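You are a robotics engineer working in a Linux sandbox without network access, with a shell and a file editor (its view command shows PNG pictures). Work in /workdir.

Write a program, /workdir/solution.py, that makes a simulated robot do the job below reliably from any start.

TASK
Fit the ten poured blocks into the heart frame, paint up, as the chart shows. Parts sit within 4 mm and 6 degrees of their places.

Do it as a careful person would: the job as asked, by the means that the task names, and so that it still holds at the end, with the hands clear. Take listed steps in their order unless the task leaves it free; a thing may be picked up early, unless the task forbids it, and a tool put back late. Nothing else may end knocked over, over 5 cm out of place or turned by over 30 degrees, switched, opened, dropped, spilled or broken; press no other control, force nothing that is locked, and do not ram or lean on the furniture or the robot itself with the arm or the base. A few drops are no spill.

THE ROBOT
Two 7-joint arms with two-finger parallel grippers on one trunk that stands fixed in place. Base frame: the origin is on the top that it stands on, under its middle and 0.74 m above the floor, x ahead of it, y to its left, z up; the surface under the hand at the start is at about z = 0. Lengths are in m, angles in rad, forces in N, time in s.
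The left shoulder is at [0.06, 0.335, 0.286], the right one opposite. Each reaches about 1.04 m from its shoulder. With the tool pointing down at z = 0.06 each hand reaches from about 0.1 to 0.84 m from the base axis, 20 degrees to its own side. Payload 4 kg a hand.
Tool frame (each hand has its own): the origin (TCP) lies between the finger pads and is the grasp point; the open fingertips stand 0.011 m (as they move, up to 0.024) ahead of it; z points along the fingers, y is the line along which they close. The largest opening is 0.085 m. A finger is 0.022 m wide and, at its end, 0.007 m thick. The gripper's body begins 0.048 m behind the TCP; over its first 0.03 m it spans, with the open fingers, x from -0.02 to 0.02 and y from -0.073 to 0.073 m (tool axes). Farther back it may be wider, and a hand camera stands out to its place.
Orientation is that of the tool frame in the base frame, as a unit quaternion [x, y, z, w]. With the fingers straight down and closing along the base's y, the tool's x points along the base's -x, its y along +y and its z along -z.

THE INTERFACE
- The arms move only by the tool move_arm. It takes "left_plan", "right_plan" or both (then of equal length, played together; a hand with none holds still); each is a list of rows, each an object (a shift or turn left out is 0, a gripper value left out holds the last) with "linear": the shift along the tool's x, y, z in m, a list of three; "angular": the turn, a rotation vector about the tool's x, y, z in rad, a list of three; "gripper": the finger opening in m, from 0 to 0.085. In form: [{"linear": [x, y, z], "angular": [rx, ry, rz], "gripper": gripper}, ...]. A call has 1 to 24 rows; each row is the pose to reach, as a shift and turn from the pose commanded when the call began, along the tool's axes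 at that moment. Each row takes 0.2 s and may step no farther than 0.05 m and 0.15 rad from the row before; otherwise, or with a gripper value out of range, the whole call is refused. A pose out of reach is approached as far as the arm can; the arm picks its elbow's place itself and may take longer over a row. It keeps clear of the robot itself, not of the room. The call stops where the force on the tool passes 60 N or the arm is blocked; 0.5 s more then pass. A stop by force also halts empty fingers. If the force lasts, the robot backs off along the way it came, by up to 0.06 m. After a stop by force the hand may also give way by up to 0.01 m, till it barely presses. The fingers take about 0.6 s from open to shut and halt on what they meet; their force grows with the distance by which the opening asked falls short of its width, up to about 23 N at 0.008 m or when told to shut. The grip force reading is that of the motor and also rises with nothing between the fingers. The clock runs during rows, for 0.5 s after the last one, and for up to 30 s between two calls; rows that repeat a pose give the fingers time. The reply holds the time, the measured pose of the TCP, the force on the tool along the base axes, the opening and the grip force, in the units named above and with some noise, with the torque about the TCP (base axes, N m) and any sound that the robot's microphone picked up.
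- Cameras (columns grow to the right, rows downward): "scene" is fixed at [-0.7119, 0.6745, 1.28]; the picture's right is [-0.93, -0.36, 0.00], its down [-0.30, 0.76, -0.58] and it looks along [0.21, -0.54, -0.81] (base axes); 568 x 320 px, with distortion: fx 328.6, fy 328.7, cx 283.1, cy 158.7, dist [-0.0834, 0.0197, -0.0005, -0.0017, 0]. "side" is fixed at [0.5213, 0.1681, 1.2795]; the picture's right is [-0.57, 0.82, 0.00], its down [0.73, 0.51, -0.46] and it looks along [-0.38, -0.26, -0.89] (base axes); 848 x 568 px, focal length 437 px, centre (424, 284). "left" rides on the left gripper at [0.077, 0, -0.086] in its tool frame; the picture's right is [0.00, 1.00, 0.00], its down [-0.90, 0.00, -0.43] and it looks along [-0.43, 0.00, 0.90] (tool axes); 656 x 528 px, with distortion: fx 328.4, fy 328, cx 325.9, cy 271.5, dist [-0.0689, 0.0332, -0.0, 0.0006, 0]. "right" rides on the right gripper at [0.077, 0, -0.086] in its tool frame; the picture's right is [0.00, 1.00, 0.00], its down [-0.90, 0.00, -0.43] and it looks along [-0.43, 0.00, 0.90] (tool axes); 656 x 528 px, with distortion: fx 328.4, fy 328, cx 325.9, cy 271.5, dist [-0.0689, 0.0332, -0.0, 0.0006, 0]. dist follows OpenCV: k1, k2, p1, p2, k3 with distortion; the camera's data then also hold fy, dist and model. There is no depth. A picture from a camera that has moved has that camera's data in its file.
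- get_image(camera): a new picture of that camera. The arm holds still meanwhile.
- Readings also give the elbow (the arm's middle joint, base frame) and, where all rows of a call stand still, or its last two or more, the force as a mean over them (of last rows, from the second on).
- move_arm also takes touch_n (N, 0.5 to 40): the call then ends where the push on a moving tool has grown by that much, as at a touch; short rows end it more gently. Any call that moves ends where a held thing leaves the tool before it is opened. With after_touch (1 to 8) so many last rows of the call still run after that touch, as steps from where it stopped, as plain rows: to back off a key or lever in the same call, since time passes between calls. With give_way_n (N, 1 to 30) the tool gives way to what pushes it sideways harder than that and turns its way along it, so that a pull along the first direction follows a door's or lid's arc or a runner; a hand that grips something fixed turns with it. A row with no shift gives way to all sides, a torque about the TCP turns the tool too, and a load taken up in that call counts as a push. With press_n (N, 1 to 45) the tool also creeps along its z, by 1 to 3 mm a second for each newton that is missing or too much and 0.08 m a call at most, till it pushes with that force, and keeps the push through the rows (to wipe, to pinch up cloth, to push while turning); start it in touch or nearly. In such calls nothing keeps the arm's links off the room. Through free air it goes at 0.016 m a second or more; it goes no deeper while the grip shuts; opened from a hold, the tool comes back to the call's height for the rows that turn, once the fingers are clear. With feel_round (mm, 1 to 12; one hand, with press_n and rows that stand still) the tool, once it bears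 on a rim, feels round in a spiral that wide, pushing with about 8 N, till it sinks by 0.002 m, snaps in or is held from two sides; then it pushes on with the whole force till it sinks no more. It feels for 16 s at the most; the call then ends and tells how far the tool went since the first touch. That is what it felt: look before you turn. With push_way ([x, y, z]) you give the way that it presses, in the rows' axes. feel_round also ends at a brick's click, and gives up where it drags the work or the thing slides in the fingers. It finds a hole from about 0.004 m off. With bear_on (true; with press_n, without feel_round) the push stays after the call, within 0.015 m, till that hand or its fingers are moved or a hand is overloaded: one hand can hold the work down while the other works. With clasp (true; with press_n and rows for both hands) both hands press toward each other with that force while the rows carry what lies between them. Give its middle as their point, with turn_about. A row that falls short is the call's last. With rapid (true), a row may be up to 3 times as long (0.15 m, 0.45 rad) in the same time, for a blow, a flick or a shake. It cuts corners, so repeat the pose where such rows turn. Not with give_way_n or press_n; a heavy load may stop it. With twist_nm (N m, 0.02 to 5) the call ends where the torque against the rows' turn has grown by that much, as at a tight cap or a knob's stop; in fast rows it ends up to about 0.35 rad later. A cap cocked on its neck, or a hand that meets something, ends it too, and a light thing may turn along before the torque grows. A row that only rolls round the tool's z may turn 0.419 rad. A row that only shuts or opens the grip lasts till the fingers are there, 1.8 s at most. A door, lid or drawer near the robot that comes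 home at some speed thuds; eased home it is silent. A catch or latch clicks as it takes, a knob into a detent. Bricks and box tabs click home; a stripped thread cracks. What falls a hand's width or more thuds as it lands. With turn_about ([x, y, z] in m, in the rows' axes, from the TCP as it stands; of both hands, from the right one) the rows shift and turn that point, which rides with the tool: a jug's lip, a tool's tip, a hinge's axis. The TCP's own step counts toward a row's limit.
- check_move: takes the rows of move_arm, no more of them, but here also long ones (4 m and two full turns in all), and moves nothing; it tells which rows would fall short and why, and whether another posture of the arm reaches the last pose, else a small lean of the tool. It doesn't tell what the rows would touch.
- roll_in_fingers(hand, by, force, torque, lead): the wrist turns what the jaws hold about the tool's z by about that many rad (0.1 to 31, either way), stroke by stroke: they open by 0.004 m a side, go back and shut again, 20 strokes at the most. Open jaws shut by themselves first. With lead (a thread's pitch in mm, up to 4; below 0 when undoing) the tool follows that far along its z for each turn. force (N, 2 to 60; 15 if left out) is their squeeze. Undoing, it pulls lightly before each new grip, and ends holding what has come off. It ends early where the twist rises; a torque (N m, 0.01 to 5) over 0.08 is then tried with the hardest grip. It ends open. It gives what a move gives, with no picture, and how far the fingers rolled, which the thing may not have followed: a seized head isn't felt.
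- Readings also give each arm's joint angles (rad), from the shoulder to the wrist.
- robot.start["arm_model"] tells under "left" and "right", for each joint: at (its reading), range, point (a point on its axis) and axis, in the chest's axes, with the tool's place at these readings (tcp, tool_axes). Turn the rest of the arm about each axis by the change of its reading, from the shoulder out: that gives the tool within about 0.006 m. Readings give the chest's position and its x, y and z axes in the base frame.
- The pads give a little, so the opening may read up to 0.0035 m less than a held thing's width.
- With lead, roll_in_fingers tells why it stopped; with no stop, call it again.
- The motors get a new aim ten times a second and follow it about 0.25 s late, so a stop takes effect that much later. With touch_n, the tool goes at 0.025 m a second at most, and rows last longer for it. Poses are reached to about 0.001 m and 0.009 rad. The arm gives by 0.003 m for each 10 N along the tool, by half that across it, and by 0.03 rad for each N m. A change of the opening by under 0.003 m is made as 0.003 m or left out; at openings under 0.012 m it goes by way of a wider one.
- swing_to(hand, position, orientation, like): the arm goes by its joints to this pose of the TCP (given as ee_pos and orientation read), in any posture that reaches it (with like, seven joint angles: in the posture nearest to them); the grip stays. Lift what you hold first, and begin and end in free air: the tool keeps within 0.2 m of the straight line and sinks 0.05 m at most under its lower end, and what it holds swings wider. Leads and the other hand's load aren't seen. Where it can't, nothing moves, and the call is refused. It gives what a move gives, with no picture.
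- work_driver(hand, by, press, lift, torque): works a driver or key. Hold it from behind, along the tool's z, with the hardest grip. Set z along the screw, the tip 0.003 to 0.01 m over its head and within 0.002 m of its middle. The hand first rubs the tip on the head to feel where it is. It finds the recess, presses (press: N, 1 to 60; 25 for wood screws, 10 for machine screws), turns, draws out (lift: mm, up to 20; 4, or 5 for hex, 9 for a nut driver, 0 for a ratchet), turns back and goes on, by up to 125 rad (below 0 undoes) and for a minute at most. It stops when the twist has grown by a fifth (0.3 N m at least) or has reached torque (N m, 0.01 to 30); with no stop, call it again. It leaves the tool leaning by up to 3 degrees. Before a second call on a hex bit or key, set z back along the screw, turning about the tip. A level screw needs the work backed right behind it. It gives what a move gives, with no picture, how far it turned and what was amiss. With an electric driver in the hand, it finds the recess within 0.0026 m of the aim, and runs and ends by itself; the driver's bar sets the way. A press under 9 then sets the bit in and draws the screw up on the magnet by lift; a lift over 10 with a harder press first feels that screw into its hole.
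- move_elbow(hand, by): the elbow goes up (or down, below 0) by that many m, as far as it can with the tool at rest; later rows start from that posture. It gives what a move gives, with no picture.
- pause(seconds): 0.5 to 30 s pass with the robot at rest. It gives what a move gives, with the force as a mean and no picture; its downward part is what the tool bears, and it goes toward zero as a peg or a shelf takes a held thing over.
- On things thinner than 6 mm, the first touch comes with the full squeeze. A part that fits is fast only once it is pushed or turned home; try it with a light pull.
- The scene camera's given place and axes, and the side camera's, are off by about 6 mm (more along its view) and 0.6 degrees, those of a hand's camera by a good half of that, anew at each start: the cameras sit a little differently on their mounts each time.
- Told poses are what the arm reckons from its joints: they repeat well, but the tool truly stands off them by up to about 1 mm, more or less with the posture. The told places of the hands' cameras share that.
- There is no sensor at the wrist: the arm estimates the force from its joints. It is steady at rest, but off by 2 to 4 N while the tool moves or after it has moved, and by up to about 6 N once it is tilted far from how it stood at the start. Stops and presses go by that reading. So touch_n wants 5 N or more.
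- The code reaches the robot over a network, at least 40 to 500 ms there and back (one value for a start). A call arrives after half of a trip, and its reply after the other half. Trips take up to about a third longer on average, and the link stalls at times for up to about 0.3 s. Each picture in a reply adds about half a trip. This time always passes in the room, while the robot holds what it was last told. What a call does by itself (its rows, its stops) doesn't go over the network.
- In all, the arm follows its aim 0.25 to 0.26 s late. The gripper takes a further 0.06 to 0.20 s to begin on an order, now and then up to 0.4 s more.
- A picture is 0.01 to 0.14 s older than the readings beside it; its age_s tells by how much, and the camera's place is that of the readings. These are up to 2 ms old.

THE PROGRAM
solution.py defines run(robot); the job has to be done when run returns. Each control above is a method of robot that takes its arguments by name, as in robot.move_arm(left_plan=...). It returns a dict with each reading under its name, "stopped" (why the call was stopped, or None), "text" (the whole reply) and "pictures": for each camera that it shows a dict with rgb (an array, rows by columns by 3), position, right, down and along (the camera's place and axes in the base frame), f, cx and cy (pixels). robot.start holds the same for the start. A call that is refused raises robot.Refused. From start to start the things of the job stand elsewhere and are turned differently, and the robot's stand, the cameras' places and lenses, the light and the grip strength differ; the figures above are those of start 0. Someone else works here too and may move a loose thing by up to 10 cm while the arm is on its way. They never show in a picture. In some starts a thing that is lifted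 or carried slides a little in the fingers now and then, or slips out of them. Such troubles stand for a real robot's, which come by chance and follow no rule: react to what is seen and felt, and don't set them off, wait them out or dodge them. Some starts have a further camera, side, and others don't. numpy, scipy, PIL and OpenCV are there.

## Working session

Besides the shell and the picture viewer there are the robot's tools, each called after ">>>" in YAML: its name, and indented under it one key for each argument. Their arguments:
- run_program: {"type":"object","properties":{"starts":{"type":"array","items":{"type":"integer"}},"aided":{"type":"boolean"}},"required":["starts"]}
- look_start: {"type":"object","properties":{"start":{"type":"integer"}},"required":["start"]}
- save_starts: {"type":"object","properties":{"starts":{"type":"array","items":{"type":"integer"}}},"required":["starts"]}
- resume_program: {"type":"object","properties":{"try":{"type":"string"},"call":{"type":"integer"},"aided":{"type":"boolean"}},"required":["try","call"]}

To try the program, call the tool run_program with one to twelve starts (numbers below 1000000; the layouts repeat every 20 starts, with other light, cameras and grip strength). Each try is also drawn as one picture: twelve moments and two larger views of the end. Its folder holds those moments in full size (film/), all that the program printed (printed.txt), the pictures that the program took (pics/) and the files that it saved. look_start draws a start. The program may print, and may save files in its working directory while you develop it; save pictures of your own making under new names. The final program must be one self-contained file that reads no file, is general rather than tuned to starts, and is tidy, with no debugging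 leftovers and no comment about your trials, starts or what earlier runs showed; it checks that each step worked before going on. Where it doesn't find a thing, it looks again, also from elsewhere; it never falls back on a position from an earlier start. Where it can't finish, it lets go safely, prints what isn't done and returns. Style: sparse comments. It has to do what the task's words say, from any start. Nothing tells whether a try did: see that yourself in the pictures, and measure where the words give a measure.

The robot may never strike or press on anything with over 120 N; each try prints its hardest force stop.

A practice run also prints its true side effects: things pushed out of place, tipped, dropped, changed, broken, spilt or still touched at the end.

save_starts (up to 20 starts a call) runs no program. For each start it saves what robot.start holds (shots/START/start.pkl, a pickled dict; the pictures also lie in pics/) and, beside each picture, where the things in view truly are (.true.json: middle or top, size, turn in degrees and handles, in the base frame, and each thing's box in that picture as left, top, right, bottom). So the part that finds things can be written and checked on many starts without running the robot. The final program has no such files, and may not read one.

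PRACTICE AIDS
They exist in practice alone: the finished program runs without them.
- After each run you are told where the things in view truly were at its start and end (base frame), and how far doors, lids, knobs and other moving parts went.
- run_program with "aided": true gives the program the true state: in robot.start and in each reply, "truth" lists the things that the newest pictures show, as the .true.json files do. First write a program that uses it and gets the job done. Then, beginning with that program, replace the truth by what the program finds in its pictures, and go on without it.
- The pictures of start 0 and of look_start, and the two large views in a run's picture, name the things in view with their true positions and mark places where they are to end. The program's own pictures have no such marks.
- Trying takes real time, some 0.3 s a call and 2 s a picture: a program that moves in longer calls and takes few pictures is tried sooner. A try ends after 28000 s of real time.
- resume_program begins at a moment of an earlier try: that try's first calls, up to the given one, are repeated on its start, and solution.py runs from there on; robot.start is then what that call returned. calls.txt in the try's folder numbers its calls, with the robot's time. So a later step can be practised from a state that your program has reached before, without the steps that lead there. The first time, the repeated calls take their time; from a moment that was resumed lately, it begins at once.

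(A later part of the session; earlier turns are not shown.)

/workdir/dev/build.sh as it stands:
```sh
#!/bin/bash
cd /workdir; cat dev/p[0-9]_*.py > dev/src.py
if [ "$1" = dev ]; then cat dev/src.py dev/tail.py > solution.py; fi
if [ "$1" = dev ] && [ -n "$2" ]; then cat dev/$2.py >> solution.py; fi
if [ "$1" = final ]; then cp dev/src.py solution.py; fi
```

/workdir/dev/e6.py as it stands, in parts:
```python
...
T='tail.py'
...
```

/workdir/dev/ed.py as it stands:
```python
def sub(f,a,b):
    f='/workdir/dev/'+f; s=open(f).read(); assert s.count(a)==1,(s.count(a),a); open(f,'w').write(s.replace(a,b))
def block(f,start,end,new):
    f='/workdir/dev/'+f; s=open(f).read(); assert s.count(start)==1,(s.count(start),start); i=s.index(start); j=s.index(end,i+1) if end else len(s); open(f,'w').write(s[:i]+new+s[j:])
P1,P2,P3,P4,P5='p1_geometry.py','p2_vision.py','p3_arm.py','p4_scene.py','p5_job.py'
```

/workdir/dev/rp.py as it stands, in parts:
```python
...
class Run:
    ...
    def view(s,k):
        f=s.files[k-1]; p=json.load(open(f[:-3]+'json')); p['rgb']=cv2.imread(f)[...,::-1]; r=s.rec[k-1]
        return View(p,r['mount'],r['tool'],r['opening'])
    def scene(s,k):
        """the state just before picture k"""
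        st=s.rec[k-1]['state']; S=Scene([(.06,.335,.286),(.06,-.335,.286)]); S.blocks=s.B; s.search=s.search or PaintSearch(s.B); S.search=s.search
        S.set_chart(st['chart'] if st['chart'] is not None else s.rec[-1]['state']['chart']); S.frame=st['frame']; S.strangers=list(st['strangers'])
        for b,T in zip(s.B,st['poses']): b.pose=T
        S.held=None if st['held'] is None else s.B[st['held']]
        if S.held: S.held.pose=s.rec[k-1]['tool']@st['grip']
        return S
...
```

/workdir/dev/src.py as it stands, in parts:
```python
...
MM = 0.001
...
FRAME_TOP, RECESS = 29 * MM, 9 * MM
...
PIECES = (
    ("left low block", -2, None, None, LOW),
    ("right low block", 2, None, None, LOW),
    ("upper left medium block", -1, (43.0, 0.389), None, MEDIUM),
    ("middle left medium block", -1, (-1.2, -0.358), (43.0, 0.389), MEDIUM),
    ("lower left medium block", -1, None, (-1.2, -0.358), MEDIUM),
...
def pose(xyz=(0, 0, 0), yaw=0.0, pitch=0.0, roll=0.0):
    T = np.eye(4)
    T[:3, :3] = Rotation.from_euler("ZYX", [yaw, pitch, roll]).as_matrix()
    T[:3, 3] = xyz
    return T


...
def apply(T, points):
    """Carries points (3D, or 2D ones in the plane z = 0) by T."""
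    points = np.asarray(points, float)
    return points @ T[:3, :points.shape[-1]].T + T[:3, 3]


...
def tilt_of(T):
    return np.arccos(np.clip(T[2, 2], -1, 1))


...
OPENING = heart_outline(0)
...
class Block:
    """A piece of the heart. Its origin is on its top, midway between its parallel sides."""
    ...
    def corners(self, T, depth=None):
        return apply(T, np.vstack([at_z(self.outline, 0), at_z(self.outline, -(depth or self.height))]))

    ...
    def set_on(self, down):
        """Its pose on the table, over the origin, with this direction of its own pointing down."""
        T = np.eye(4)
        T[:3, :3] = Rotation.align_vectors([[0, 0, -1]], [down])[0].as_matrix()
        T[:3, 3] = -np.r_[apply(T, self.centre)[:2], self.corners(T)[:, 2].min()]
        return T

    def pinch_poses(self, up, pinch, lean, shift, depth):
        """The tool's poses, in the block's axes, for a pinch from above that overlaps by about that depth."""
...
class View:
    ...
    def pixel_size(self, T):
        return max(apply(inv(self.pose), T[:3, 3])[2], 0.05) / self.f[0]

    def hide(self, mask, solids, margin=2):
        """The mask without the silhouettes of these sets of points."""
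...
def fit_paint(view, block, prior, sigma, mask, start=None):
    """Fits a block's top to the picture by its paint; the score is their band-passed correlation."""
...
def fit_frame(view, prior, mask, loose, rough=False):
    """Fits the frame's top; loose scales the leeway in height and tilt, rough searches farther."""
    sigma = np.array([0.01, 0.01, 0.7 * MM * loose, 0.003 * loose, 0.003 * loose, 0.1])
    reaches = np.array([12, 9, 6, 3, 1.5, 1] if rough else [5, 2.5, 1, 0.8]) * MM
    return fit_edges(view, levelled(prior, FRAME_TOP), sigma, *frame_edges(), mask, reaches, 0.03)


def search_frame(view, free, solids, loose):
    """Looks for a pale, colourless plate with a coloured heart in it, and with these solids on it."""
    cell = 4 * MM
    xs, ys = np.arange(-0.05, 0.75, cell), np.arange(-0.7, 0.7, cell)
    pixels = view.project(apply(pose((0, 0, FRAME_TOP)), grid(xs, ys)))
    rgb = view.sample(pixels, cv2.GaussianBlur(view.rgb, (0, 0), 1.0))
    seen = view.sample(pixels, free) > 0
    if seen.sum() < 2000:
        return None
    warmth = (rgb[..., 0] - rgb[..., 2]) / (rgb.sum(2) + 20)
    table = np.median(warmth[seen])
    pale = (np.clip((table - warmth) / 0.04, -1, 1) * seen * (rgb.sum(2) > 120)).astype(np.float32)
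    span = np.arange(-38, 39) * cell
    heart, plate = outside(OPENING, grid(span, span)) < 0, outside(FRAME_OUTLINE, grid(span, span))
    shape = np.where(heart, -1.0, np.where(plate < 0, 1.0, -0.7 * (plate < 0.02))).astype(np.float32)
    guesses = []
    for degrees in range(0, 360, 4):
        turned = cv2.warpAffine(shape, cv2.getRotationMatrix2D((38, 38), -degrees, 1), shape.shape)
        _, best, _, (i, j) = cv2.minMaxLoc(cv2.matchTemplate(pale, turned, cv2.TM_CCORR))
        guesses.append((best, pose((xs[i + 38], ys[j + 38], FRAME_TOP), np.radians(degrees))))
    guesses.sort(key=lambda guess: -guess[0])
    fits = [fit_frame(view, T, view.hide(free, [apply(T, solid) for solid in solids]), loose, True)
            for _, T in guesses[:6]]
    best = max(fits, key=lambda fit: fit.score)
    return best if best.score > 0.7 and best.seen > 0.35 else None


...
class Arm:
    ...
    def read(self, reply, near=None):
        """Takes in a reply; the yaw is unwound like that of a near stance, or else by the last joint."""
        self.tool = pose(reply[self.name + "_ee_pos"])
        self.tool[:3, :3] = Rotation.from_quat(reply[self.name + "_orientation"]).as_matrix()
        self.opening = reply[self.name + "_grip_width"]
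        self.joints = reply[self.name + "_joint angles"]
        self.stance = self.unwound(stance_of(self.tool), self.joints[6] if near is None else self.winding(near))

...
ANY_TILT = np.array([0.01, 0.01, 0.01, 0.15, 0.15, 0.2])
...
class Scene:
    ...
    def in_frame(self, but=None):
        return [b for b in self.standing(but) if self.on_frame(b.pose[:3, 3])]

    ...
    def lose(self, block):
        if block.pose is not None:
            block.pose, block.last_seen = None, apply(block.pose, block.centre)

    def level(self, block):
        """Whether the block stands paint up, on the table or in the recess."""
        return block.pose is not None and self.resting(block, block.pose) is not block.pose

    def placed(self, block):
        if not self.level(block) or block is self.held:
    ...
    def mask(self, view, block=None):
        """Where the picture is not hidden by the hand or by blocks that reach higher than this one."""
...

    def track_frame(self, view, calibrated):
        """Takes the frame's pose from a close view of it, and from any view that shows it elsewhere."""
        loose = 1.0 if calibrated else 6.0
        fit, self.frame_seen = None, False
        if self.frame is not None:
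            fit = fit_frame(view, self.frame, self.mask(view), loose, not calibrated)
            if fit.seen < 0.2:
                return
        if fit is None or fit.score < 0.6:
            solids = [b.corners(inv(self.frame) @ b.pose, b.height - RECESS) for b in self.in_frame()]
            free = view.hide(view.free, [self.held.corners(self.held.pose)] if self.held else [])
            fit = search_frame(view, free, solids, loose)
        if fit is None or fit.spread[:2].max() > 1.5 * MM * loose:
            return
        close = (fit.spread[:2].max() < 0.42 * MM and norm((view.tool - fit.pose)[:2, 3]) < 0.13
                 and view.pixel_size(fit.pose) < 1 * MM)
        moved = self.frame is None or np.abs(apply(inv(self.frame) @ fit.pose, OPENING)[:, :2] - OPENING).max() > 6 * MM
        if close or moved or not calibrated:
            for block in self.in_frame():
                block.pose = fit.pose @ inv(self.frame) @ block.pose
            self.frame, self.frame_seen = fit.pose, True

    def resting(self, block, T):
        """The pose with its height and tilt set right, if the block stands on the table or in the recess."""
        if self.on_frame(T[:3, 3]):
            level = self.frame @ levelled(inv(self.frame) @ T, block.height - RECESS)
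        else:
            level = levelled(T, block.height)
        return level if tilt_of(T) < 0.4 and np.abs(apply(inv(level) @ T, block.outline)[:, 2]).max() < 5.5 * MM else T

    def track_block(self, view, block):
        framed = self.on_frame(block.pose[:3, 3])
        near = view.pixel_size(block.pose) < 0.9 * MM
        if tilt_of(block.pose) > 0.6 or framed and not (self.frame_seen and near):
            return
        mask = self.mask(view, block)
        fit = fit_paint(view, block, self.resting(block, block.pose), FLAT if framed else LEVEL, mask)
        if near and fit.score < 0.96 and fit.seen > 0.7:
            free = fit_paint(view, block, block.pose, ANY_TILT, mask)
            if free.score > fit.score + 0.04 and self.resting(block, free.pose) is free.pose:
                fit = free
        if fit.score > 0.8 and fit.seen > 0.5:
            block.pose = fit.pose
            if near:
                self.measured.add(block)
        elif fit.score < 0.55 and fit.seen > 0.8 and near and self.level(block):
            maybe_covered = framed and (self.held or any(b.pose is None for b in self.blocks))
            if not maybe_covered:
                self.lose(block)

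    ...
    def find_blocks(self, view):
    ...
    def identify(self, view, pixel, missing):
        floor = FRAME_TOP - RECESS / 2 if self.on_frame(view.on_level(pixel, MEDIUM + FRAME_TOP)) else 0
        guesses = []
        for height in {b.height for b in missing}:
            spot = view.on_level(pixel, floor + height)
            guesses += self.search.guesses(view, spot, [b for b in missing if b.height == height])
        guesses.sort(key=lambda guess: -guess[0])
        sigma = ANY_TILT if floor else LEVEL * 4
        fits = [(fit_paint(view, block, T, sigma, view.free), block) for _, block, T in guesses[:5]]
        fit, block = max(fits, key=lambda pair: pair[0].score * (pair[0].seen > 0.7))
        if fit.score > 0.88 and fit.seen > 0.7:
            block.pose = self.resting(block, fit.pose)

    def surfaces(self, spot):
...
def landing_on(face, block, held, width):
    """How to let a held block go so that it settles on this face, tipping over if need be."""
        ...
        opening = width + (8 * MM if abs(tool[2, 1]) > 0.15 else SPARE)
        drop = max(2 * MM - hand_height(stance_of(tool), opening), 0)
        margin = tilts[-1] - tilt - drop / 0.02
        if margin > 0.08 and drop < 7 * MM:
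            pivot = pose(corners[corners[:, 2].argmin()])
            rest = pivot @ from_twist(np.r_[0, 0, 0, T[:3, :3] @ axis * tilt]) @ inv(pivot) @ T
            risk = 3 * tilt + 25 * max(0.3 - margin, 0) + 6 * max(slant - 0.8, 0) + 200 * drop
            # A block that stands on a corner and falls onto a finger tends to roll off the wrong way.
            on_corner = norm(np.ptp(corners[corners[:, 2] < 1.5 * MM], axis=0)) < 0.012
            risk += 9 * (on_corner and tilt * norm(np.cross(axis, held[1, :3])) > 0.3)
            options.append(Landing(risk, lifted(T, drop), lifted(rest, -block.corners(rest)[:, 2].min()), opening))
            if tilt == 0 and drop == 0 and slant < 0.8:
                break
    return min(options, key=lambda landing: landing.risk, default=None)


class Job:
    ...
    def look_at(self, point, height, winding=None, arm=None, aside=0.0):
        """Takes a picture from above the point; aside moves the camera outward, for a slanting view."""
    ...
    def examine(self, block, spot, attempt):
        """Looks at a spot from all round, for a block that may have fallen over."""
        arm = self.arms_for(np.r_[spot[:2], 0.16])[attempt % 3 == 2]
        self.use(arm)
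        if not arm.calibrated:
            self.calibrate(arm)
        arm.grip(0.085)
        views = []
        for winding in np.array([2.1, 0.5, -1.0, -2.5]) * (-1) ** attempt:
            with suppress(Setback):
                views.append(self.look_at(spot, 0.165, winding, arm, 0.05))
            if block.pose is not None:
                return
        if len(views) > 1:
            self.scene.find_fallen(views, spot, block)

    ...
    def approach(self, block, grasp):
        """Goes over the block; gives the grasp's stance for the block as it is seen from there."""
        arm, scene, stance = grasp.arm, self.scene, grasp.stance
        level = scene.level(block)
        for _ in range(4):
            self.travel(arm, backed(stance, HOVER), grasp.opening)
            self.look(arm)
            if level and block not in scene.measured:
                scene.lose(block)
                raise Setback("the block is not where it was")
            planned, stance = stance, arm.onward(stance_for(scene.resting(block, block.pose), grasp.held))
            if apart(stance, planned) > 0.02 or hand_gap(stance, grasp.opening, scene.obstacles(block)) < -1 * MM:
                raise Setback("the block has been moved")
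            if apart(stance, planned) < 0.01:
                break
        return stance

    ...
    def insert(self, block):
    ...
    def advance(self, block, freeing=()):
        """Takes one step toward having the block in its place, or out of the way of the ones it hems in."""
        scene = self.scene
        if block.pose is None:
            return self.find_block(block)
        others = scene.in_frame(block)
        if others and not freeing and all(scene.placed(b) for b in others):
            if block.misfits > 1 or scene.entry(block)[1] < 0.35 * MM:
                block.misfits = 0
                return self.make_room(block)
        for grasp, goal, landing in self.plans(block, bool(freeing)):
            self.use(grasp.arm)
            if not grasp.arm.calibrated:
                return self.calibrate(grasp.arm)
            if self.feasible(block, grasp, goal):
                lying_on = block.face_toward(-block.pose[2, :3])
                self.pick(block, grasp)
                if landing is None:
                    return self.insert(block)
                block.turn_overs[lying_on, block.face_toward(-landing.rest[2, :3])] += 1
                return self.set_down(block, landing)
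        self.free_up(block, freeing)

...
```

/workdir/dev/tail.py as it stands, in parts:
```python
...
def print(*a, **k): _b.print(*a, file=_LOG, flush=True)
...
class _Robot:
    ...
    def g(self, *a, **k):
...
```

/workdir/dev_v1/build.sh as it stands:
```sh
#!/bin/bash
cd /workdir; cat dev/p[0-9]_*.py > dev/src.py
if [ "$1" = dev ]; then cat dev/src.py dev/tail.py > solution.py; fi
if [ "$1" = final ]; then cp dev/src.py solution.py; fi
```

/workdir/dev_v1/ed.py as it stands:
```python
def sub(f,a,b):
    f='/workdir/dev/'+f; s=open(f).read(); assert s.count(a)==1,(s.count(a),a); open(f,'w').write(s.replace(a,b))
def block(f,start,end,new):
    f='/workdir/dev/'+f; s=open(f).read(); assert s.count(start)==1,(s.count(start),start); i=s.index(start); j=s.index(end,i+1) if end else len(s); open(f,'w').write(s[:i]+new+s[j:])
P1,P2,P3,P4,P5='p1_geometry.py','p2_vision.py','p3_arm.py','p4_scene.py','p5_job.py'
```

```bash
cd /workdir && cat > /tmp/t.py <<'E'
import sys; sys.path.insert(0,'dev')
from rp import *
r=Run('17/3')
for k in (173,174,175,176,177,178):
    S=r.scene(k); v=r.view(k)
    for rough in (0,1):
        f=fit_frame(v,S.frame,S.mask(v),1,rough); print(k,rough,f.pose[:3,3]*1e3,'%.2f %.2f'%(f.score,f.seen),f.spread[:2]*1e3)
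r=Run('17/9')
def mirrored(view,T):
    s=T[:3,3]-view.pose[:3,3]; M=T.copy(); M[:3,:3]=(np.eye(3)-2*np.outer(s,s)/(s@s))@T[:3,:3]*[1,1,-1]; return M
for k in range(102,166):
    S=r.scene(k); v=r.view(k); b=S.blocks[7]
    if b.pose is None:
        S.find_blocks(v)
        if b.pose is not None:
            f=fit_paint(v,b,b.pose,ANY_TILT,v.free); g=fit_paint(v,b,mirrored(v,b.pose),ANY_TILT*3,v.free)
            print(k,'%.2f tilt %.2f'%(f.score,tilt_of(f.pose)),apply(f.pose,b.centre)*1e3,'| mirror %.2f/%.2f tilt %.2f'%(g.score,g.seen,tilt_of(g.pose)),apply(g.pose,b.centre)*1e3,b.corners(g.pose)[:,2].min()*1e3)
E
python3 /tmp/t.py
```

```text
173 0 [ 390.16 -201.62   28.97] 0.98 0.33 [0.15 0.25]
173 1 [ 390.16 -201.62   28.97] 0.98 0.33 [0.15 0.25]
174 0 [ 390.48 -201.77   28.92] 0.93 0.33 [0.18 0.35]
174 1 [ 390.5  -201.78   28.92] 0.94 0.33 [0.18 0.36]
175 0 [ 397.29 -201.59   29.25] 0.94 0.28 [0.26 0.5 ]
175 1 [ 400.01 -201.61   29.25] 0.93 0.29 [0.26 0.42]
176 0 [ 398.34 -201.57   29.21] 0.66 0.48 [0.19 0.33]
176 1 [ 399.   -201.58   29.21] 0.68 0.49 [0.19 0.29]
177 0 [ 399.46 -201.61   28.83] 0.62 0.52 [0.17 0.35]
177 1 [ 399.56 -201.61   28.83] 0.61 0.52 [0.17 0.34]
178 0 [ 399.77 -202.17   28.43] 0.64 0.48 [0.2 0.3]
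178 1 [ 397.71 -202.16   28.44] 0.70 0.45 [0.2  0.41]
105 0.97 tilt 0.35 [ 272.84 -146.4    31.32] | mirror 0.98/1.00 tilt 1.36 [ 276.58 -125.49   40.92] 20.26907849715452
110 0.97 tilt 0.32 [ 275.08 -145.05   28.24] | mirror 0.99/1.00 tilt 1.36 [ 276.99 -125.22   40.01] 19.333745189436915
115 0.97 tilt 0.31 [ 275.28 -149.44   29.72] | mirror 0.98/1.00 tilt 1.35 [ 277.25 -129.68   41.  ] 19.950959804269075
120 0.97 tilt 0.33 [ 278.25 -149.37   26.56] | mirror 0.99/1.00 tilt 1.35 [ 278.13 -130.48   40.05] 18.968651563101652
125 0.96 tilt 0.35 [ 276.45 -155.58   29.48] | mirror 0.97/1.00 tilt 1.40 [ 278.09 -134.36   40.14] 20.279209646545667
141 0.97 tilt 0.29 [ 273.91 -153.55   31.14] | mirror 0.98/1.00 tilt 1.31 [ 278.24 -134.41   41.05] 19.47769199322454
146 0.97 tilt 0.25 [ 276.2  -152.32   28.45] | mirror 0.98/1.00 tilt 1.30 [ 278.27 -134.45   40.68] 19.0360607861288
```

```bash
cd /workdir && python3 dev/rp.py 17/9 21,22,24,26,28,30,31,33,34 3 .62; sed -n 102,160p runs/017_start9/log.txt | grep -v "held\|entry" | cut -c1-150
```

```text
== c76 t124 block 0 left low block [ 540.96 -434.     20.  ]
  plan right cost 0.84 (541.0 -434.0 34.0 | -5.098 0.000 0.00) (384.2 -68.9 55.0 | -0.421 -0.001 0.00) True
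  c78 t130 r -> (541.0 -434.0 79.0 | -5.098 0.000 0.00) err [ 0.04  0.3  -0.91 -1.46  3.29  9.44] F [-0.7, 1.1, -0.5] w56.0 q3567 0.3 -0.3 0.8 -1.5 e0
  pic23 frame False (328.5 -122.2 29.9 -1.992) fit 0.00/0.00 missing [] measured [0] strangers [] low 
  c80 t133 r -> (535.6 -431.4 34.0 | -5.082 0.000 0.00) err [ 0.59  0.06  0.19  1.62  5.56 -1.03] F [-0.2, 0.4, 1.0] w56.0 q3567 0.3 -0.3 0.7 -1.5 e0.
  c81 grip 0.0 -> 35.3
  pic24 frame False (328.5 -122.2 29.9 -1.992) fit 0.00/0.00 missing [] measured [0] strangers [] low 
  c83 t136 r -> (536.1 -431.1 85.9 | -5.081 0.005 -0.01) err [-0.1  -0.5   0.24  0.01  1.04  5.56] F [1.9, 0.1, -1.2] w35.3 q3567 0.3 -0.3 0.8 -1.5 e0
  c85 t140 r -> (540.6 -455.5 120.1 | -5.206 -0.967 0.45) err [-0.49 -0.47  0.04  5.68 -9.29 -9.12] F [-0.3, 1.1, 0.3] w35.3 q3567 -0.1 -0.7 1.7 -1.0 
TOSS table 0 (540.6 -455.5 120.1 | -5.206 -0.967 0.45)
  c86 grip 60.0 -> 59.8
  c87 t142 r -> (549.5 -457.0 158.6 | -5.200 -0.973 0.44) err [1.01 0.12 0.36 0.1  0.9  6.17] F [0.6, -1.4, -1.0] w59.8 q3567 -0.1 -0.7 1.7 -1.0 e0.48
  c88 grip 0.0 -> 0.0
left low block: tossed
  RECOVER
  c89 grip 0.0 -> 0.0
  c90 t147 r -> (550.6 -456.7 178.8 | -5.198 -0.975 0.44) err [-0.1  -0.4   0.5  -1.51  2.57  1.51] F [-0.8, -1.1, -0.6] w0.0 q3567 -0.1 -0.7 1.8 -1.1
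  c91 grip 56.0 -> 56.0
  pic25 frame False (328.5 -122.2 29.9 -1.992) fit 0.58/0.87 missing [0] measured [9] strangers [(0.5, -0.41)] low  2:0.21/1.00 6:0.10/1.00 8:0.23/1.0
== c92 t148 block 0 left low block None
  c94 t152 r -> (552.3 -437.1 200.0 | -4.748 0.000 0.00) err [ 0.46  0.66  0.1   1.18 -0.05 -2.83] F [-0.9, -0.7, -0.4] w56.0 q3567 0.2 -0.1 1.1 -1.3 
  pic26 frame False (328.5 -122.2 29.9 -1.992) fit 0.67/0.18 missing [0] measured [9] strangers [(0.51, -0.4)] low  0:0.36/1.00 0:0.21/1.00
  c96 grip 85.0 -> 84.7
  c99 t164 r -> (470.7 -367.6 165.0 | -0.733 0.000 0.00) err [ 0.09 -0.38 -0.1   0.84  0.44 -4.45] F [-1.1, 0.4, 0.3] w84.7 q3567 -0.8 0.5 1.0 2.0 e0.
  pic27 frame False (328.5 -122.2 29.9 -1.992) fit 0.00/0.00 missing [0, 5] measured [9] strangers [(0.29, -0.46), (0.51, -0.4), (0.4, -0.69)] low  5:
  c102 t168 r -> (505.4 -403.7 165.0 | -2.105 0.000 0.00) err [-0.05  0.28 -0.4  -6.77  2.96 -5.23] F [-1.4, 0.9, 0.1] w84.7 q3567 -0.4 0.2 1.0 1.0 e0
  pic28 frame False (328.5 -122.2 29.9 -1.992) fit 0.00/0.04 missing [0, 5] measured [3, 9] strangers [(0.51, -0.41), (0.29, -0.46)] low  5:0.28/1.00 
  c106 t175 r -> (525.1 -449.6 165.0 | -4.393 0.000 0.00) err [ 0.36  0.39  0.5   1.76 -1.62  1.17] F [-1.2, 1.1, 0.5] w84.7 q3567 0.2 -0.1 1.0 -0.9 e
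  pic29 frame False (328.5 -122.2 29.9 -1.992) fit 0.88/0.33 missing [0] measured [5] strangers [(0.5, -0.4)] low  5:0.29/1.00 0:0.18/1.00 0:0.31/0.99
  c109 t180 r -> (460.9 -426.7 165.0 | -5.878 0.000 0.00) err [-0.55 -0.53 -0.3   1.83 -1.96 -0.4 ] F [2.3, -1.2, -1.0] w84.7 q3567 0.6 -0.3 0.9 -2.2 
  pic30 frame False (328.5 -122.2 29.9 -1.992) fit 0.93/0.14 missing [0] measured [3, 9] strangers [(0.51, -0.4)] low  0:0.21/1.00 0:0.11/1.00
  FALLEN? pic30 4 [ 505.35 -403.68   31.  ]
  solid left low block 0.27 [ 519.72 -386.14   20.9 ] tilt 91 low 0.0
  fallen -> None [(0, array([  510.59,  -382.12,    17.55,  -300.79, -1567.55,  -208.33]))]
== c110 t180 block 0 left low block [ 510.59 -382.12   17.55]
  plan right cost 0.54 (517.8 -392.2 45.8 | -5.030 -0.250 0.00) (509.3 -489.6 41.0 | -6.601 0.000 0.79) True
  c112 t191 r -> (517.8 -392.2 90.8 | -5.030 -0.250 0.00) err [ 0.6   0.3  -0.5   0.33  5.68 -1.1 ] F [-0.3, 0.6, 1.2] w41.6 q3567 0.1 -0.5 0.8 -1.2 e
  pic31 frame False (328.5 -122.2 29.9 -1.992) fit 0.91/0.11 missing [] measured [] strangers [] low 
  c114 t194 r -> (517.8 -392.2 45.8 | -5.030 -0.250 0.00) err [-0.5   0.3   0.3  -1.13 -3.23 -2.38] F [0.1, -0.4, 2.1] w41.6 q3567 0.1 -0.5 0.7 -1.2 e
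  c115 grip 0.0 -> 19.9
  c116 t197 r -> (517.4 -391.9 97.9 | -5.031 -0.252 -0.00) err [-0.1  -1.    0.04  0.    0.    0.  ] F [0.3, -0.6, -0.9] w19.9 q3567 0.1 -0.5 0.8 -1.2
  SETDOWN risk 2.4 tilt 0.80 rest tilt 0.00 [ 511.77 -482.34   20.  ]
  c117 t202 r -> (509.3 -489.6 93.0 | -6.601 0.000 0.79) err [-0.56  0.99 -1.25 -2.89  4.88  7.51] F [-0.3, 0.3, 0.4] w19.9 q3567 0.3 -0.9 1.4 -2.1 e0
  pic32 frame False (328.5 -122.2 29.9 -1.992) fit 0.00/0.01 missing [] measured [] strangers [] low 
  c119 t205 r -> (509.3 -489.6 49.0 | -6.601 0.000 0.79) err [ 0.44 -0.41  0.72 -2.94  3.16 -3.12] F [0.0, -0.7, 0.5] w19.9 q3567 0.3 -1.0 1.3 -2.0 e0
  c120 t207 r -> (509.3 -489.6 39.8 | -6.601 0.000 0.79) err [ 0.14 -0.41  0.72  3.12 -3.65 -2.81] F [0.5, 0.1, 4.3] w19.9 q3567 0.3 -1.0 1.3 -2.0 e0.
  c121 grip 28.0 -> 28.0
  c122 t211 r -> (496.5 -530.6 81.2 | -6.595 -0.002 0.79) err [ 0.14 -0.61  0.78 -2.41 -1.47 -2.41] F [-0.5, 0.0, 0.6] w28.0 q3567 0.3 -0.9 1.4 -2.1 e
  c123 t212 r -> (496.6 -531.2 152.0 | -6.598 -0.004 0.79) err [-0.3   0.1   0.6  -0.12 -0.29 -1.82] F [-0.9, -0.3, 1.8] w28.0 q3567 0.4 -0.9 1.5 -2.2
  in frame: 1(1.0 0.1 0.1 0.0°)
== c123 t212 block 0 left low block None
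  c125 t216 r -> (510.6 -485.4 200.0 | -5.674 0.000 0.00) err [ 0.06  0.31 -0.1   1.62  0.7   4.41] F [-1.0, 0.1, 0.2] w28.0 q3567 0.4 -0.2 1.1 -2.0 e
  pic33 frame False (328.5 -122.2 29.9 -1.992) fit 0.97/0.10 missing [] measured [0, 9] strangers [] low  0:0.27/1.00
== c126 t216 block 0 left low block [ 511.87 -480.51   20.13]
```

View /workdir/v/a.png

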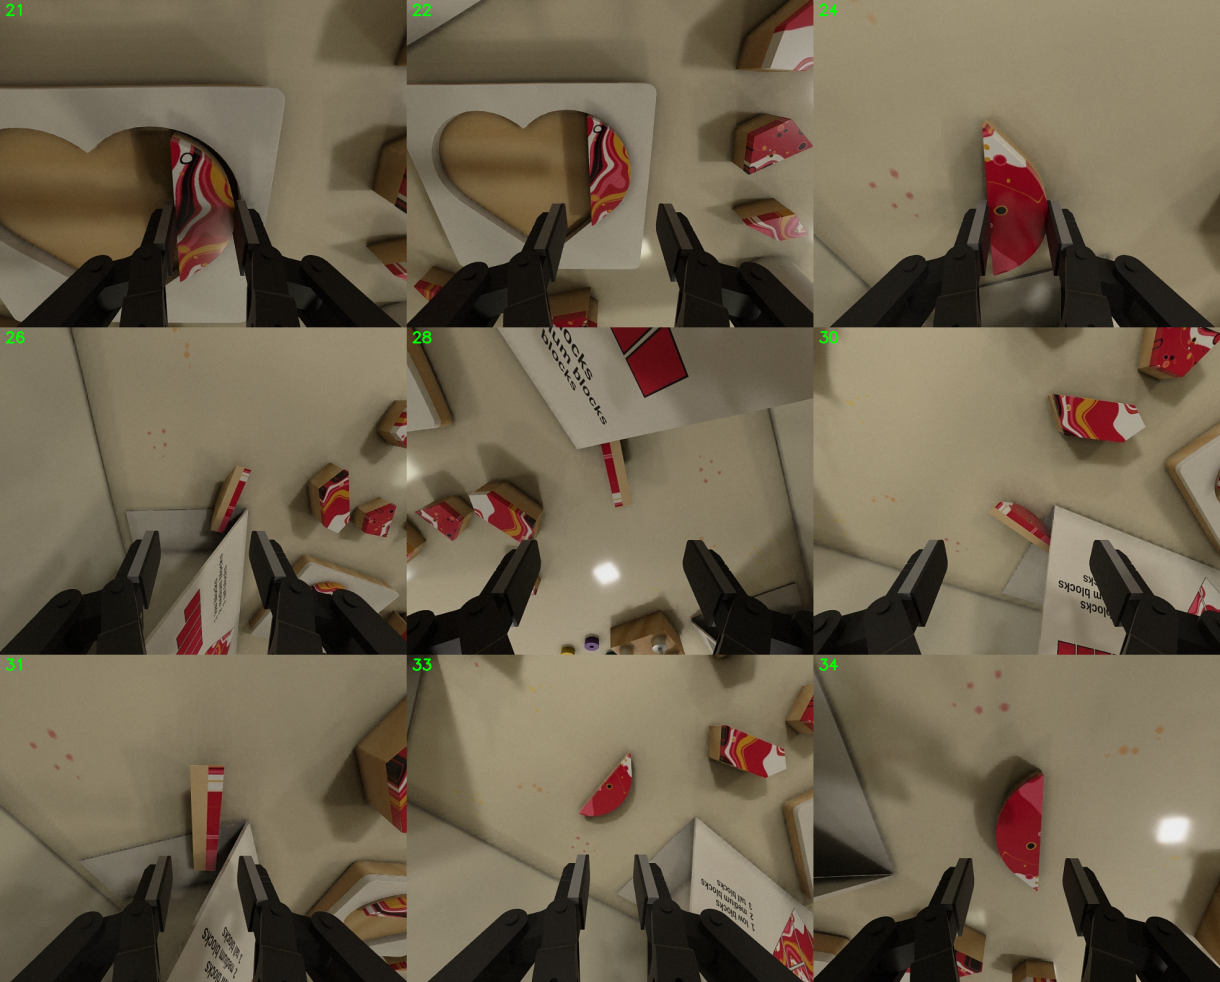

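```bash
cd /workdir && python3 - <<'E'
import sys; sys.path.insert(0,'dev')
from ed import *
block(P4,'    def track_frame(self, view, calibrated):','    def resting(self','''    def track_frame(self, view, calibrated):
        """Refines the frame's pose by a close view; only a clear view can show that it stands elsewhere."""
        loose = 1.0 if calibrated else 6.0
        fits, self.frame_seen = [], False
        if self.frame is not None:
            fits.append(fit_frame(view, self.frame, self.mask(view), loose, not calibrated))
            if fits[0].seen < 0.2:
                return
        if not fits or fits[0].score < 0.72:
            solids = [b.corners(inv(self.frame) @ b.pose, b.height - RECESS) for b in self.in_frame()]
            free = view.hide(view.free, [self.held.corners(self.held.pose)] if self.held else [])
            fits += search_frame(view, free, solids, loose)
        fit = max(fits, key=lambda fit: fit.score, default=None)
        if fit is None or fit.score < 0.6 or fit.spread[:2].max() > 1.5 * MM * loose:
            return
        close = (fit.spread[:2].max() < 0.42 * MM and norm((view.tool - fit.pose)[:2, 3]) < 0.13
                 and view.pixel_size(fit.pose) < 1 * MM)
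        clear = fit.score > 0.7 and fit.seen > 0.35
        jump = 1 if self.frame is None else np.abs(apply(fit.pose, OPENING) - apply(self.frame, OPENING))[:, :2].max()
        if not calibrated or close and (clear or jump < 2.5 * MM) or clear and jump > 6 * MM:
            for block in self.in_frame():
                block.pose = fit.pose @ inv(self.frame) @ block.pose
            self.frame, self.frame_seen = fit.pose, True

''')
sub(P2,'''    if seen.sum() < 2000:
        return None''','''    if seen.sum() < 2000:
        return []''')
sub(P2,'''        turned = cv2.warpAffine(shape, cv2.getRotationMatrix2D((38, 38), -degrees, 1), shape.shape)
        _, best, _, (i, j) = cv2.minMaxLoc(cv2.matchTemplate(pale, turned, cv2.TM_CCORR))''','''        template = cv2.warpAffine(shape, cv2.getRotationMatrix2D((38, 38), -degrees, 1), shape.shape)
        _, best, _, (i, j) = cv2.minMaxLoc(cv2.matchTemplate(pale, template, cv2.TM_CCORR))''')
sub(P2,'''    best = max(fits, key=lambda fit: fit.score)
    return best if best.score > 0.7 and best.seen > 0.35 else None''','''    return [fit for fit in fits if fit.score > 0.7 and fit.seen > 0.35]''')
sub(P4,'''        elif fit.score < 0.55 and fit.seen > 0.8 and near and self.level(block):''','''        elif fit.score < 0.55 and fit.seen > 0.8 and near:''')
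sub(P4,'''        if fit.score > 0.88 and fit.seen > 0.7:
            block.pose = self.resting(block, fit.pose)
''','''        T = self.resting(block, fit.pose)
        # A face that is seen aslant also matches with the mirrored tilt, which sinks the block in its support.
        if fit.score > 0.88 and fit.seen > 0.7 and block.corners(T)[:, 2].min() > floor - RECESS:
            block.pose = T
''')
sub(P5,'''        for winding in np.array([2.1, 0.5, -1.0, -2.5]) * (-1) ** attempt:
            with suppress(Setback):
                views.append(self.look_at(spot, 0.165, winding, arm, 0.05))
            if block.pose is not None:
                return
''','''        for winding in np.array([2.1, 0.5, -1.0, -2.5]) * (-1) ** attempt:
            seen_before = block.pose is not None
            with suppress(Setback):
                views.append(self.look_at(spot, 0.165, winding, arm, 0.05))
            if seen_before and block.pose is not None:
                return
''')
sub(P5,'''            if level and block not in scene.measured:
                scene.lose(block)''','''            if block.pose is None or level and block not in scene.measured:
                scene.lose(block)''')
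sub(P5,'''        if others and not freeing and all(scene.placed(b) for b in others):''','''        if others and not freeing and all(scene.placed(b) for b in scene.in_frame()):''')
sub(P5,'''            on_corner = norm(np.ptp(corners[corners[:, 2] < 1.5 * MM], axis=0)) < 0.012
''','''            support = (corners[corners[:, 2] < 1.5 * MM] - apply(T, block.centre)) @ T[:3, :3] @ axis
            on_corner = min(support.max(), -support.min()) < 3 * MM
''')
E
dev/build.sh; cat > /tmp/t.py <<'E'
import sys; sys.path.insert(0,'dev')
from rp import *
r=Run('17/3')
for k in (173,174,175,176,177,178,180):
    S=r.scene(k); v=r.view(k); S.track_frame(v,True); print(k,S.frame_seen,S.frame[:3,3]*1e3)
r=Run('17/9')
for k in (105,110,125,146):
    S=r.scene(k); v=r.view(k); b=S.blocks[7]; S.find_blocks(v); print(k,b.pose is None)
# landings for lying tall blocks
B=[Block(*p) for p in PIECES]
for k in (8,9,3,4,7):
  b=B[k]
  for face in b.sides:
    if abs(b.normals[face,0])<.99: continue
    T=b.set_on(b.normals[face])
    for lean in (0,.45,-.45,.85,-.85):
        tool=next(b.pinch_poses(T[2,:3],b.pinches[1],lean,0,.009)); L=landing_on(0,b,inv(tool),b.height)
        if L:
            c=b.corners(L.release); c=c[c[:,2]<c[:,2].min()+.0015]
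            print(k,face,lean,'risk %.1f tilt %.2f span %.0f'%(L.risk,tilt_of(L.release),norm(np.ptp(c,axis=0))*1e3))
E
python3 /tmp/t.py
```

```text
173 True [ 390.16 -201.62   28.97]
174 True [ 390.48 -201.77   28.92]
175 False [ 390.48 -201.77   28.92]
176 True [ 390.34 -201.51   29.23]
177 True [ 390.44 -201.6    28.78]
178 True [ 390.17 -202.14   28.44]
180 True [ 400.01 -201.86   28.81]
105 True
110 True
125 True
146 True
8 3 0 risk 7.4 tilt 0.56 span 62
8 3 0.45 risk 12.7 tilt 0.48 span 3
8 3 -0.45 risk 13.6 tilt 0.52 span 0
8 3 0.85 risk 11.8 tilt 0.60 span 3
8 3 -0.85 risk 11.8 tilt 0.60 span 0
8 4 0.45 risk 13.7 tilt 0.48 span 0
8 4 -0.45 risk 13.7 tilt 0.48 span 3
8 4 0.85 risk 12.1 tilt 0.52 span 0
8 4 -0.85 risk 12.1 tilt 0.52 span 3
9 2 0.45 risk 13.7 tilt 0.48 span 0
9 2 -0.45 risk 13.7 tilt 0.48 span 0
9 2 0.85 risk 11.9 tilt 0.56 span 0
9 2 -0.85 risk 11.9 tilt 0.56 span 25
9 3 0 risk 7.4 tilt 0.56 span 60
9 3 0.45 risk 12.7 tilt 0.48 span 0
9 3 -0.45 risk 12.7 tilt 0.48 span 0
9 3 0.85 risk 11.9 tilt 0.56 span 25
9 3 -0.85 risk 11.9 tilt 0.56 span 0
3 3 0 risk 5.4 tilt 0.56 span 57
3 3 0.45 risk 12.1 tilt 0.52 span 0
3 3 -0.45 risk 12.1 tilt 0.52 span 0
3 3 0.85 risk 11.7 tilt 0.64 span 0
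3 3 -0.85 risk 11.7 tilt 0.64 span 0
3 4 0 risk 3.0 tilt 0.56 span 30
3 4 0.45 risk 11.8 tilt 0.60 span 0
3 4 -0.45 risk 11.8 tilt 0.60 span 0
3 4 0.85 risk 11.7 tilt 0.64 span 0
3 4 -0.85 risk 11.7 tilt 0.64 span 0
4 2 0 risk 3.0 tilt 0.56 span 33
4 2 0.45 risk 13.4 tilt 0.56 span 0
4 2 -0.45 risk 11.8 tilt 0.60 span 0
4 2 0.85 risk 14.4 tilt 0.56 span 0
4 2 -0.85 risk 11.5 tilt 0.72 span 0
4 5 0 risk 5.3 tilt 0.60 span 55
4 5 0.45 risk 12.4 tilt 0.56 span 0
4 5 -0.45 risk 12.1 tilt 0.52 span 0
4 5 0.85 risk 11.7 tilt 0.64 span 0
4 5 -0.85 risk 11.6 tilt 0.68 span 0
7 3 0 risk 11.9 tilt 0.56 span 31
7 3 0.45 risk 11.8 tilt 0.60 span 0
7 3 -0.45 risk 15.2 tilt 0.56 span 0
7 3 0.85 risk 11.5 tilt 0.72 span 0
7 3 -0.85 risk 16.3 tilt 0.56 span 0
7 4 0 risk 5.3 tilt 0.60 span 49
7 4 0.45 risk 12.1 tilt 0.52 span 0
7 4 -0.45 risk 12.8 tilt 0.56 span 0
7 4 0.85 risk 11.6 tilt 0.68 span 0
7 4 -0.85 risk 12.1 tilt 0.56 span 0
```

```bash
cd /workdir && sed -i 's/on_corner = min(support.max(), -support.min()) < 3 \* MM/on_corner = min(support.max(), -support.min()) < 0 or np.ptp(support) < 0.012/' dev/p5_job.py && dev/build.sh && python3 /tmp/t.py | grep -v "span [03]$" | tail -9
```

```text
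9 2 -0.85 risk 11.9 tilt 0.56 span 25
9 3 0 risk 7.4 tilt 0.56 span 60
9 3 0.85 risk 11.9 tilt 0.56 span 25
3 3 0 risk 5.4 tilt 0.56 span 57
3 4 0 risk 3.0 tilt 0.56 span 30
4 2 0 risk 3.0 tilt 0.56 span 33
4 5 0 risk 5.3 tilt 0.60 span 55
7 3 0 risk 2.9 tilt 0.56 span 31
7 4 0 risk 5.3 tilt 0.60 span 49
```

```bash
cd /workdir && for f in dev/p[0-9]_*.py; do awk -v f=$f 'length>120{print f":"NR": "length": "$0}' $f; done; python3 -m pyflakes dev/src.py 2>&1 | head; python3 - <<'E'
import ast,re
s=open('/workdir/dev/src.py').read()
t=ast.parse(s)
names=[n.name for n in ast.walk(t) if isinstance(n,(ast.FunctionDef,ast.ClassDef))]
names+=[x.id for n in ast.walk(t) if isinstance(n,ast.Assign) for tt in n.targets for x in ast.walk(tt) if isinstance(x,ast.Name)]
names+=[x.attr for n in ast.walk(t) if isinstance(n,ast.Assign) for tt in n.targets for x in ast.walk(tt) if isinstance(x,ast.Attribute)]
names+=[a.arg for n in ast.walk(t) if isinstance(n,ast.FunctionDef) for a in n.args.args]
names+=[a.asname or a.name for n in ast.walk(t) if isinstance(n,(ast.Import,ast.ImportFrom)) for a in n.names]
print([n for n in set(names) if len(re.findall(r'\b'+n+r'\b',s))<2])
top={n.name for n in t.body if isinstance(n,ast.FunctionDef)}
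for f in ast.walk(t):
    if isinstance(f,ast.FunctionDef):
        loc={x.id for x in ast.walk(f) if isinstance(x,ast.Name) and isinstance(x.ctx,ast.Store)}|{a.arg for a in f.args.args}
        used={x.id for x in ast.walk(f) if isinstance(x,ast.Name) and isinstance(x.ctx,ast.Load)}
        if loc&top: print(f.name,'shadows',loc&top)
        if loc-used-{'_','self'}: print(f.name,'unused',loc-used-{'_','self'})
E
```

```text
dev/p2_vision.py:115: 121:     blurred = cv2.GaussianBlur(np.dstack([image * mask[..., None], mask]), (0, 0), sigma, borderType=cv2.BORDER_CONSTANT)
dev/p2_vision.py:272: 121:     return rough._replace(pose=fit_edges(view, rough.pose, sigma, points, normals, view.free, [0.8 * MM] * 2, 0.08).pose)
dev/p2_x_solid.py:34: 131:     parts = [(rim, outward, up, ahead), (rim - up * DRIP, outward, outward, ahead), (rim - up * block.height, outward, -up, ahead)]
dev/p2_x_solid.py:75: 121:         xy = eye[:2] + (points[..., :2] - eye[:2]) * ((eye[2] - self.LEVEL) / np.maximum(eye[2] - points[..., 2:], 0.01))
dev/p2_x_solid.py:92: 133:         odds = np.exp(5 * np.log(news).mean(0)) * (places[:, 2] > self.ground.ravel()[self.index(np.r_[self.spot[:2], 1e3], places)])
dev/p2_x_solid.py:110: 121:             weight = (np.maximum(toward @ lefts.T, toward @ rights.T) > 0.08) * (rim_at[..., 2] > height[cells] - 3 * MM)
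dev/p2_x_solid.py:116: 135:         return np.array([area * step ** 2 / len(self.eyes), length * step / len(self.eyes), sunk * step ** 2, length / (in_view + 40)])
dev/p3_arm.py:94: 125:         return np.array([-self.side * np.arctan2(y, x), lift, 0, elbow, self.side * roll, bend, rough + wrap(twist - rough)])
dev/p3_arm.py:208: 123:         errors = [(apply(tool @ told @ from_twist(v[:6]) @ seen, corners) - frame) / [1, 1, 2] for tool, seen in sightings]
dev/p4_scene.py:24: 130:     return top, np.vstack([at_z(plate[hollow], -RECESS), wall(OPENING, RECESS, step)[0], wall(FRAME_OUTLINE, FRAME_TOP, step)[0]])
dev/p4_scene.py:43: 130:         behind = card + back * (CHART_DEPTH - (card @ back - (card @ back).min()))[:, None] * (1 - card[:, 2:] / card[:, 2].max())
dev/p4_scene.py:159: 126:         count, labels = cv2.connectedComponents(cv2.dilate(found, cv2.getStructuringElement(cv2.MORPH_ELLIPSE, (size, size))))
dev/p4_scene.py:179: 126:         unseen = [s for s in self.strangers if not view.sample(view.project(post(*s[:2], 0.02, s[2])[None]), view.free).all()]
dev/p4_scene.py:240: 125:         return self.best_offset(block, 6 * MM, lambda offsets, gaps: np.minimum(gaps, 3 * MM) - 0.08 * norm(offsets, axis=1))
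dev/p5_job.py:138: 121:         for rise, turn, outward in itertools.product((0, 0.06, 0.14, 0.24), (0, 0.7, -0.7), np.unique([0, aside])[::-1]):
dev/p5_job.py:174: 121:                 arm.follow([arm.unwound(np.array([0.3, 0.3 * arm.side * (attempt % 2), 0.42, 0.3 * arm.side, -0.6, 0]))])
dev/p5_job.py:218: 122:             spots = [s for s in scene.strangers if norm(s - last) < radius and norm(s - scene.frame[:3, 3]) < WORK_RADIUS]
dev/p5_job.py:300: 127:             cost = self.cost_at(grasp.arm, goal, WIDTH + SPARE, self.scene.fixed, 0.006) + 0.1 * abs(goal[3] - grasp.stance[3])
dev/p5_job.py:315: 130:         detour = norm(spots - start[:2], axis=1) + 0.5 * norm(spots - scene.frame[:2, 3], axis=1) + 8 * np.maximum(0.04 - room, 0)
dev/p5_job.py:320: 132:         costs = [detour + 0.03 * abs(turn) + 0.3 * np.abs(outward @ apply(pose(yaw=yaw), tool[:3, 2])[:2] - 0.3 * norm(tool[:2, 2]))
dev/p5_job.py:382: 122:             slid = max((fit_paint(view, block, prior, SLID, view.free, start) for start in starts), key=lambda f: f.score)
dev/p5_job.py:433: 121:         arm.follow([backed(arm.stance, distance) for distance in (0.004, 0.012, 0.06)], 0.025 if rest is None else 0.006)
dev/p5_job.py:563: 128:         away = [np.sign(other.strip - block.strip), (other.strip == block.strip) * np.sign(other.home[1, 3] - block.home[1, 3])]
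dev/p5_job.py:625: 123:         ready = [b for k, b in enumerate(left) if b.height == left[0].height and all(a.strip != b.strip for a in left[:k])]
python3.13: No module named pyflakes
[]
measure_held shadows {'shifted'}
```

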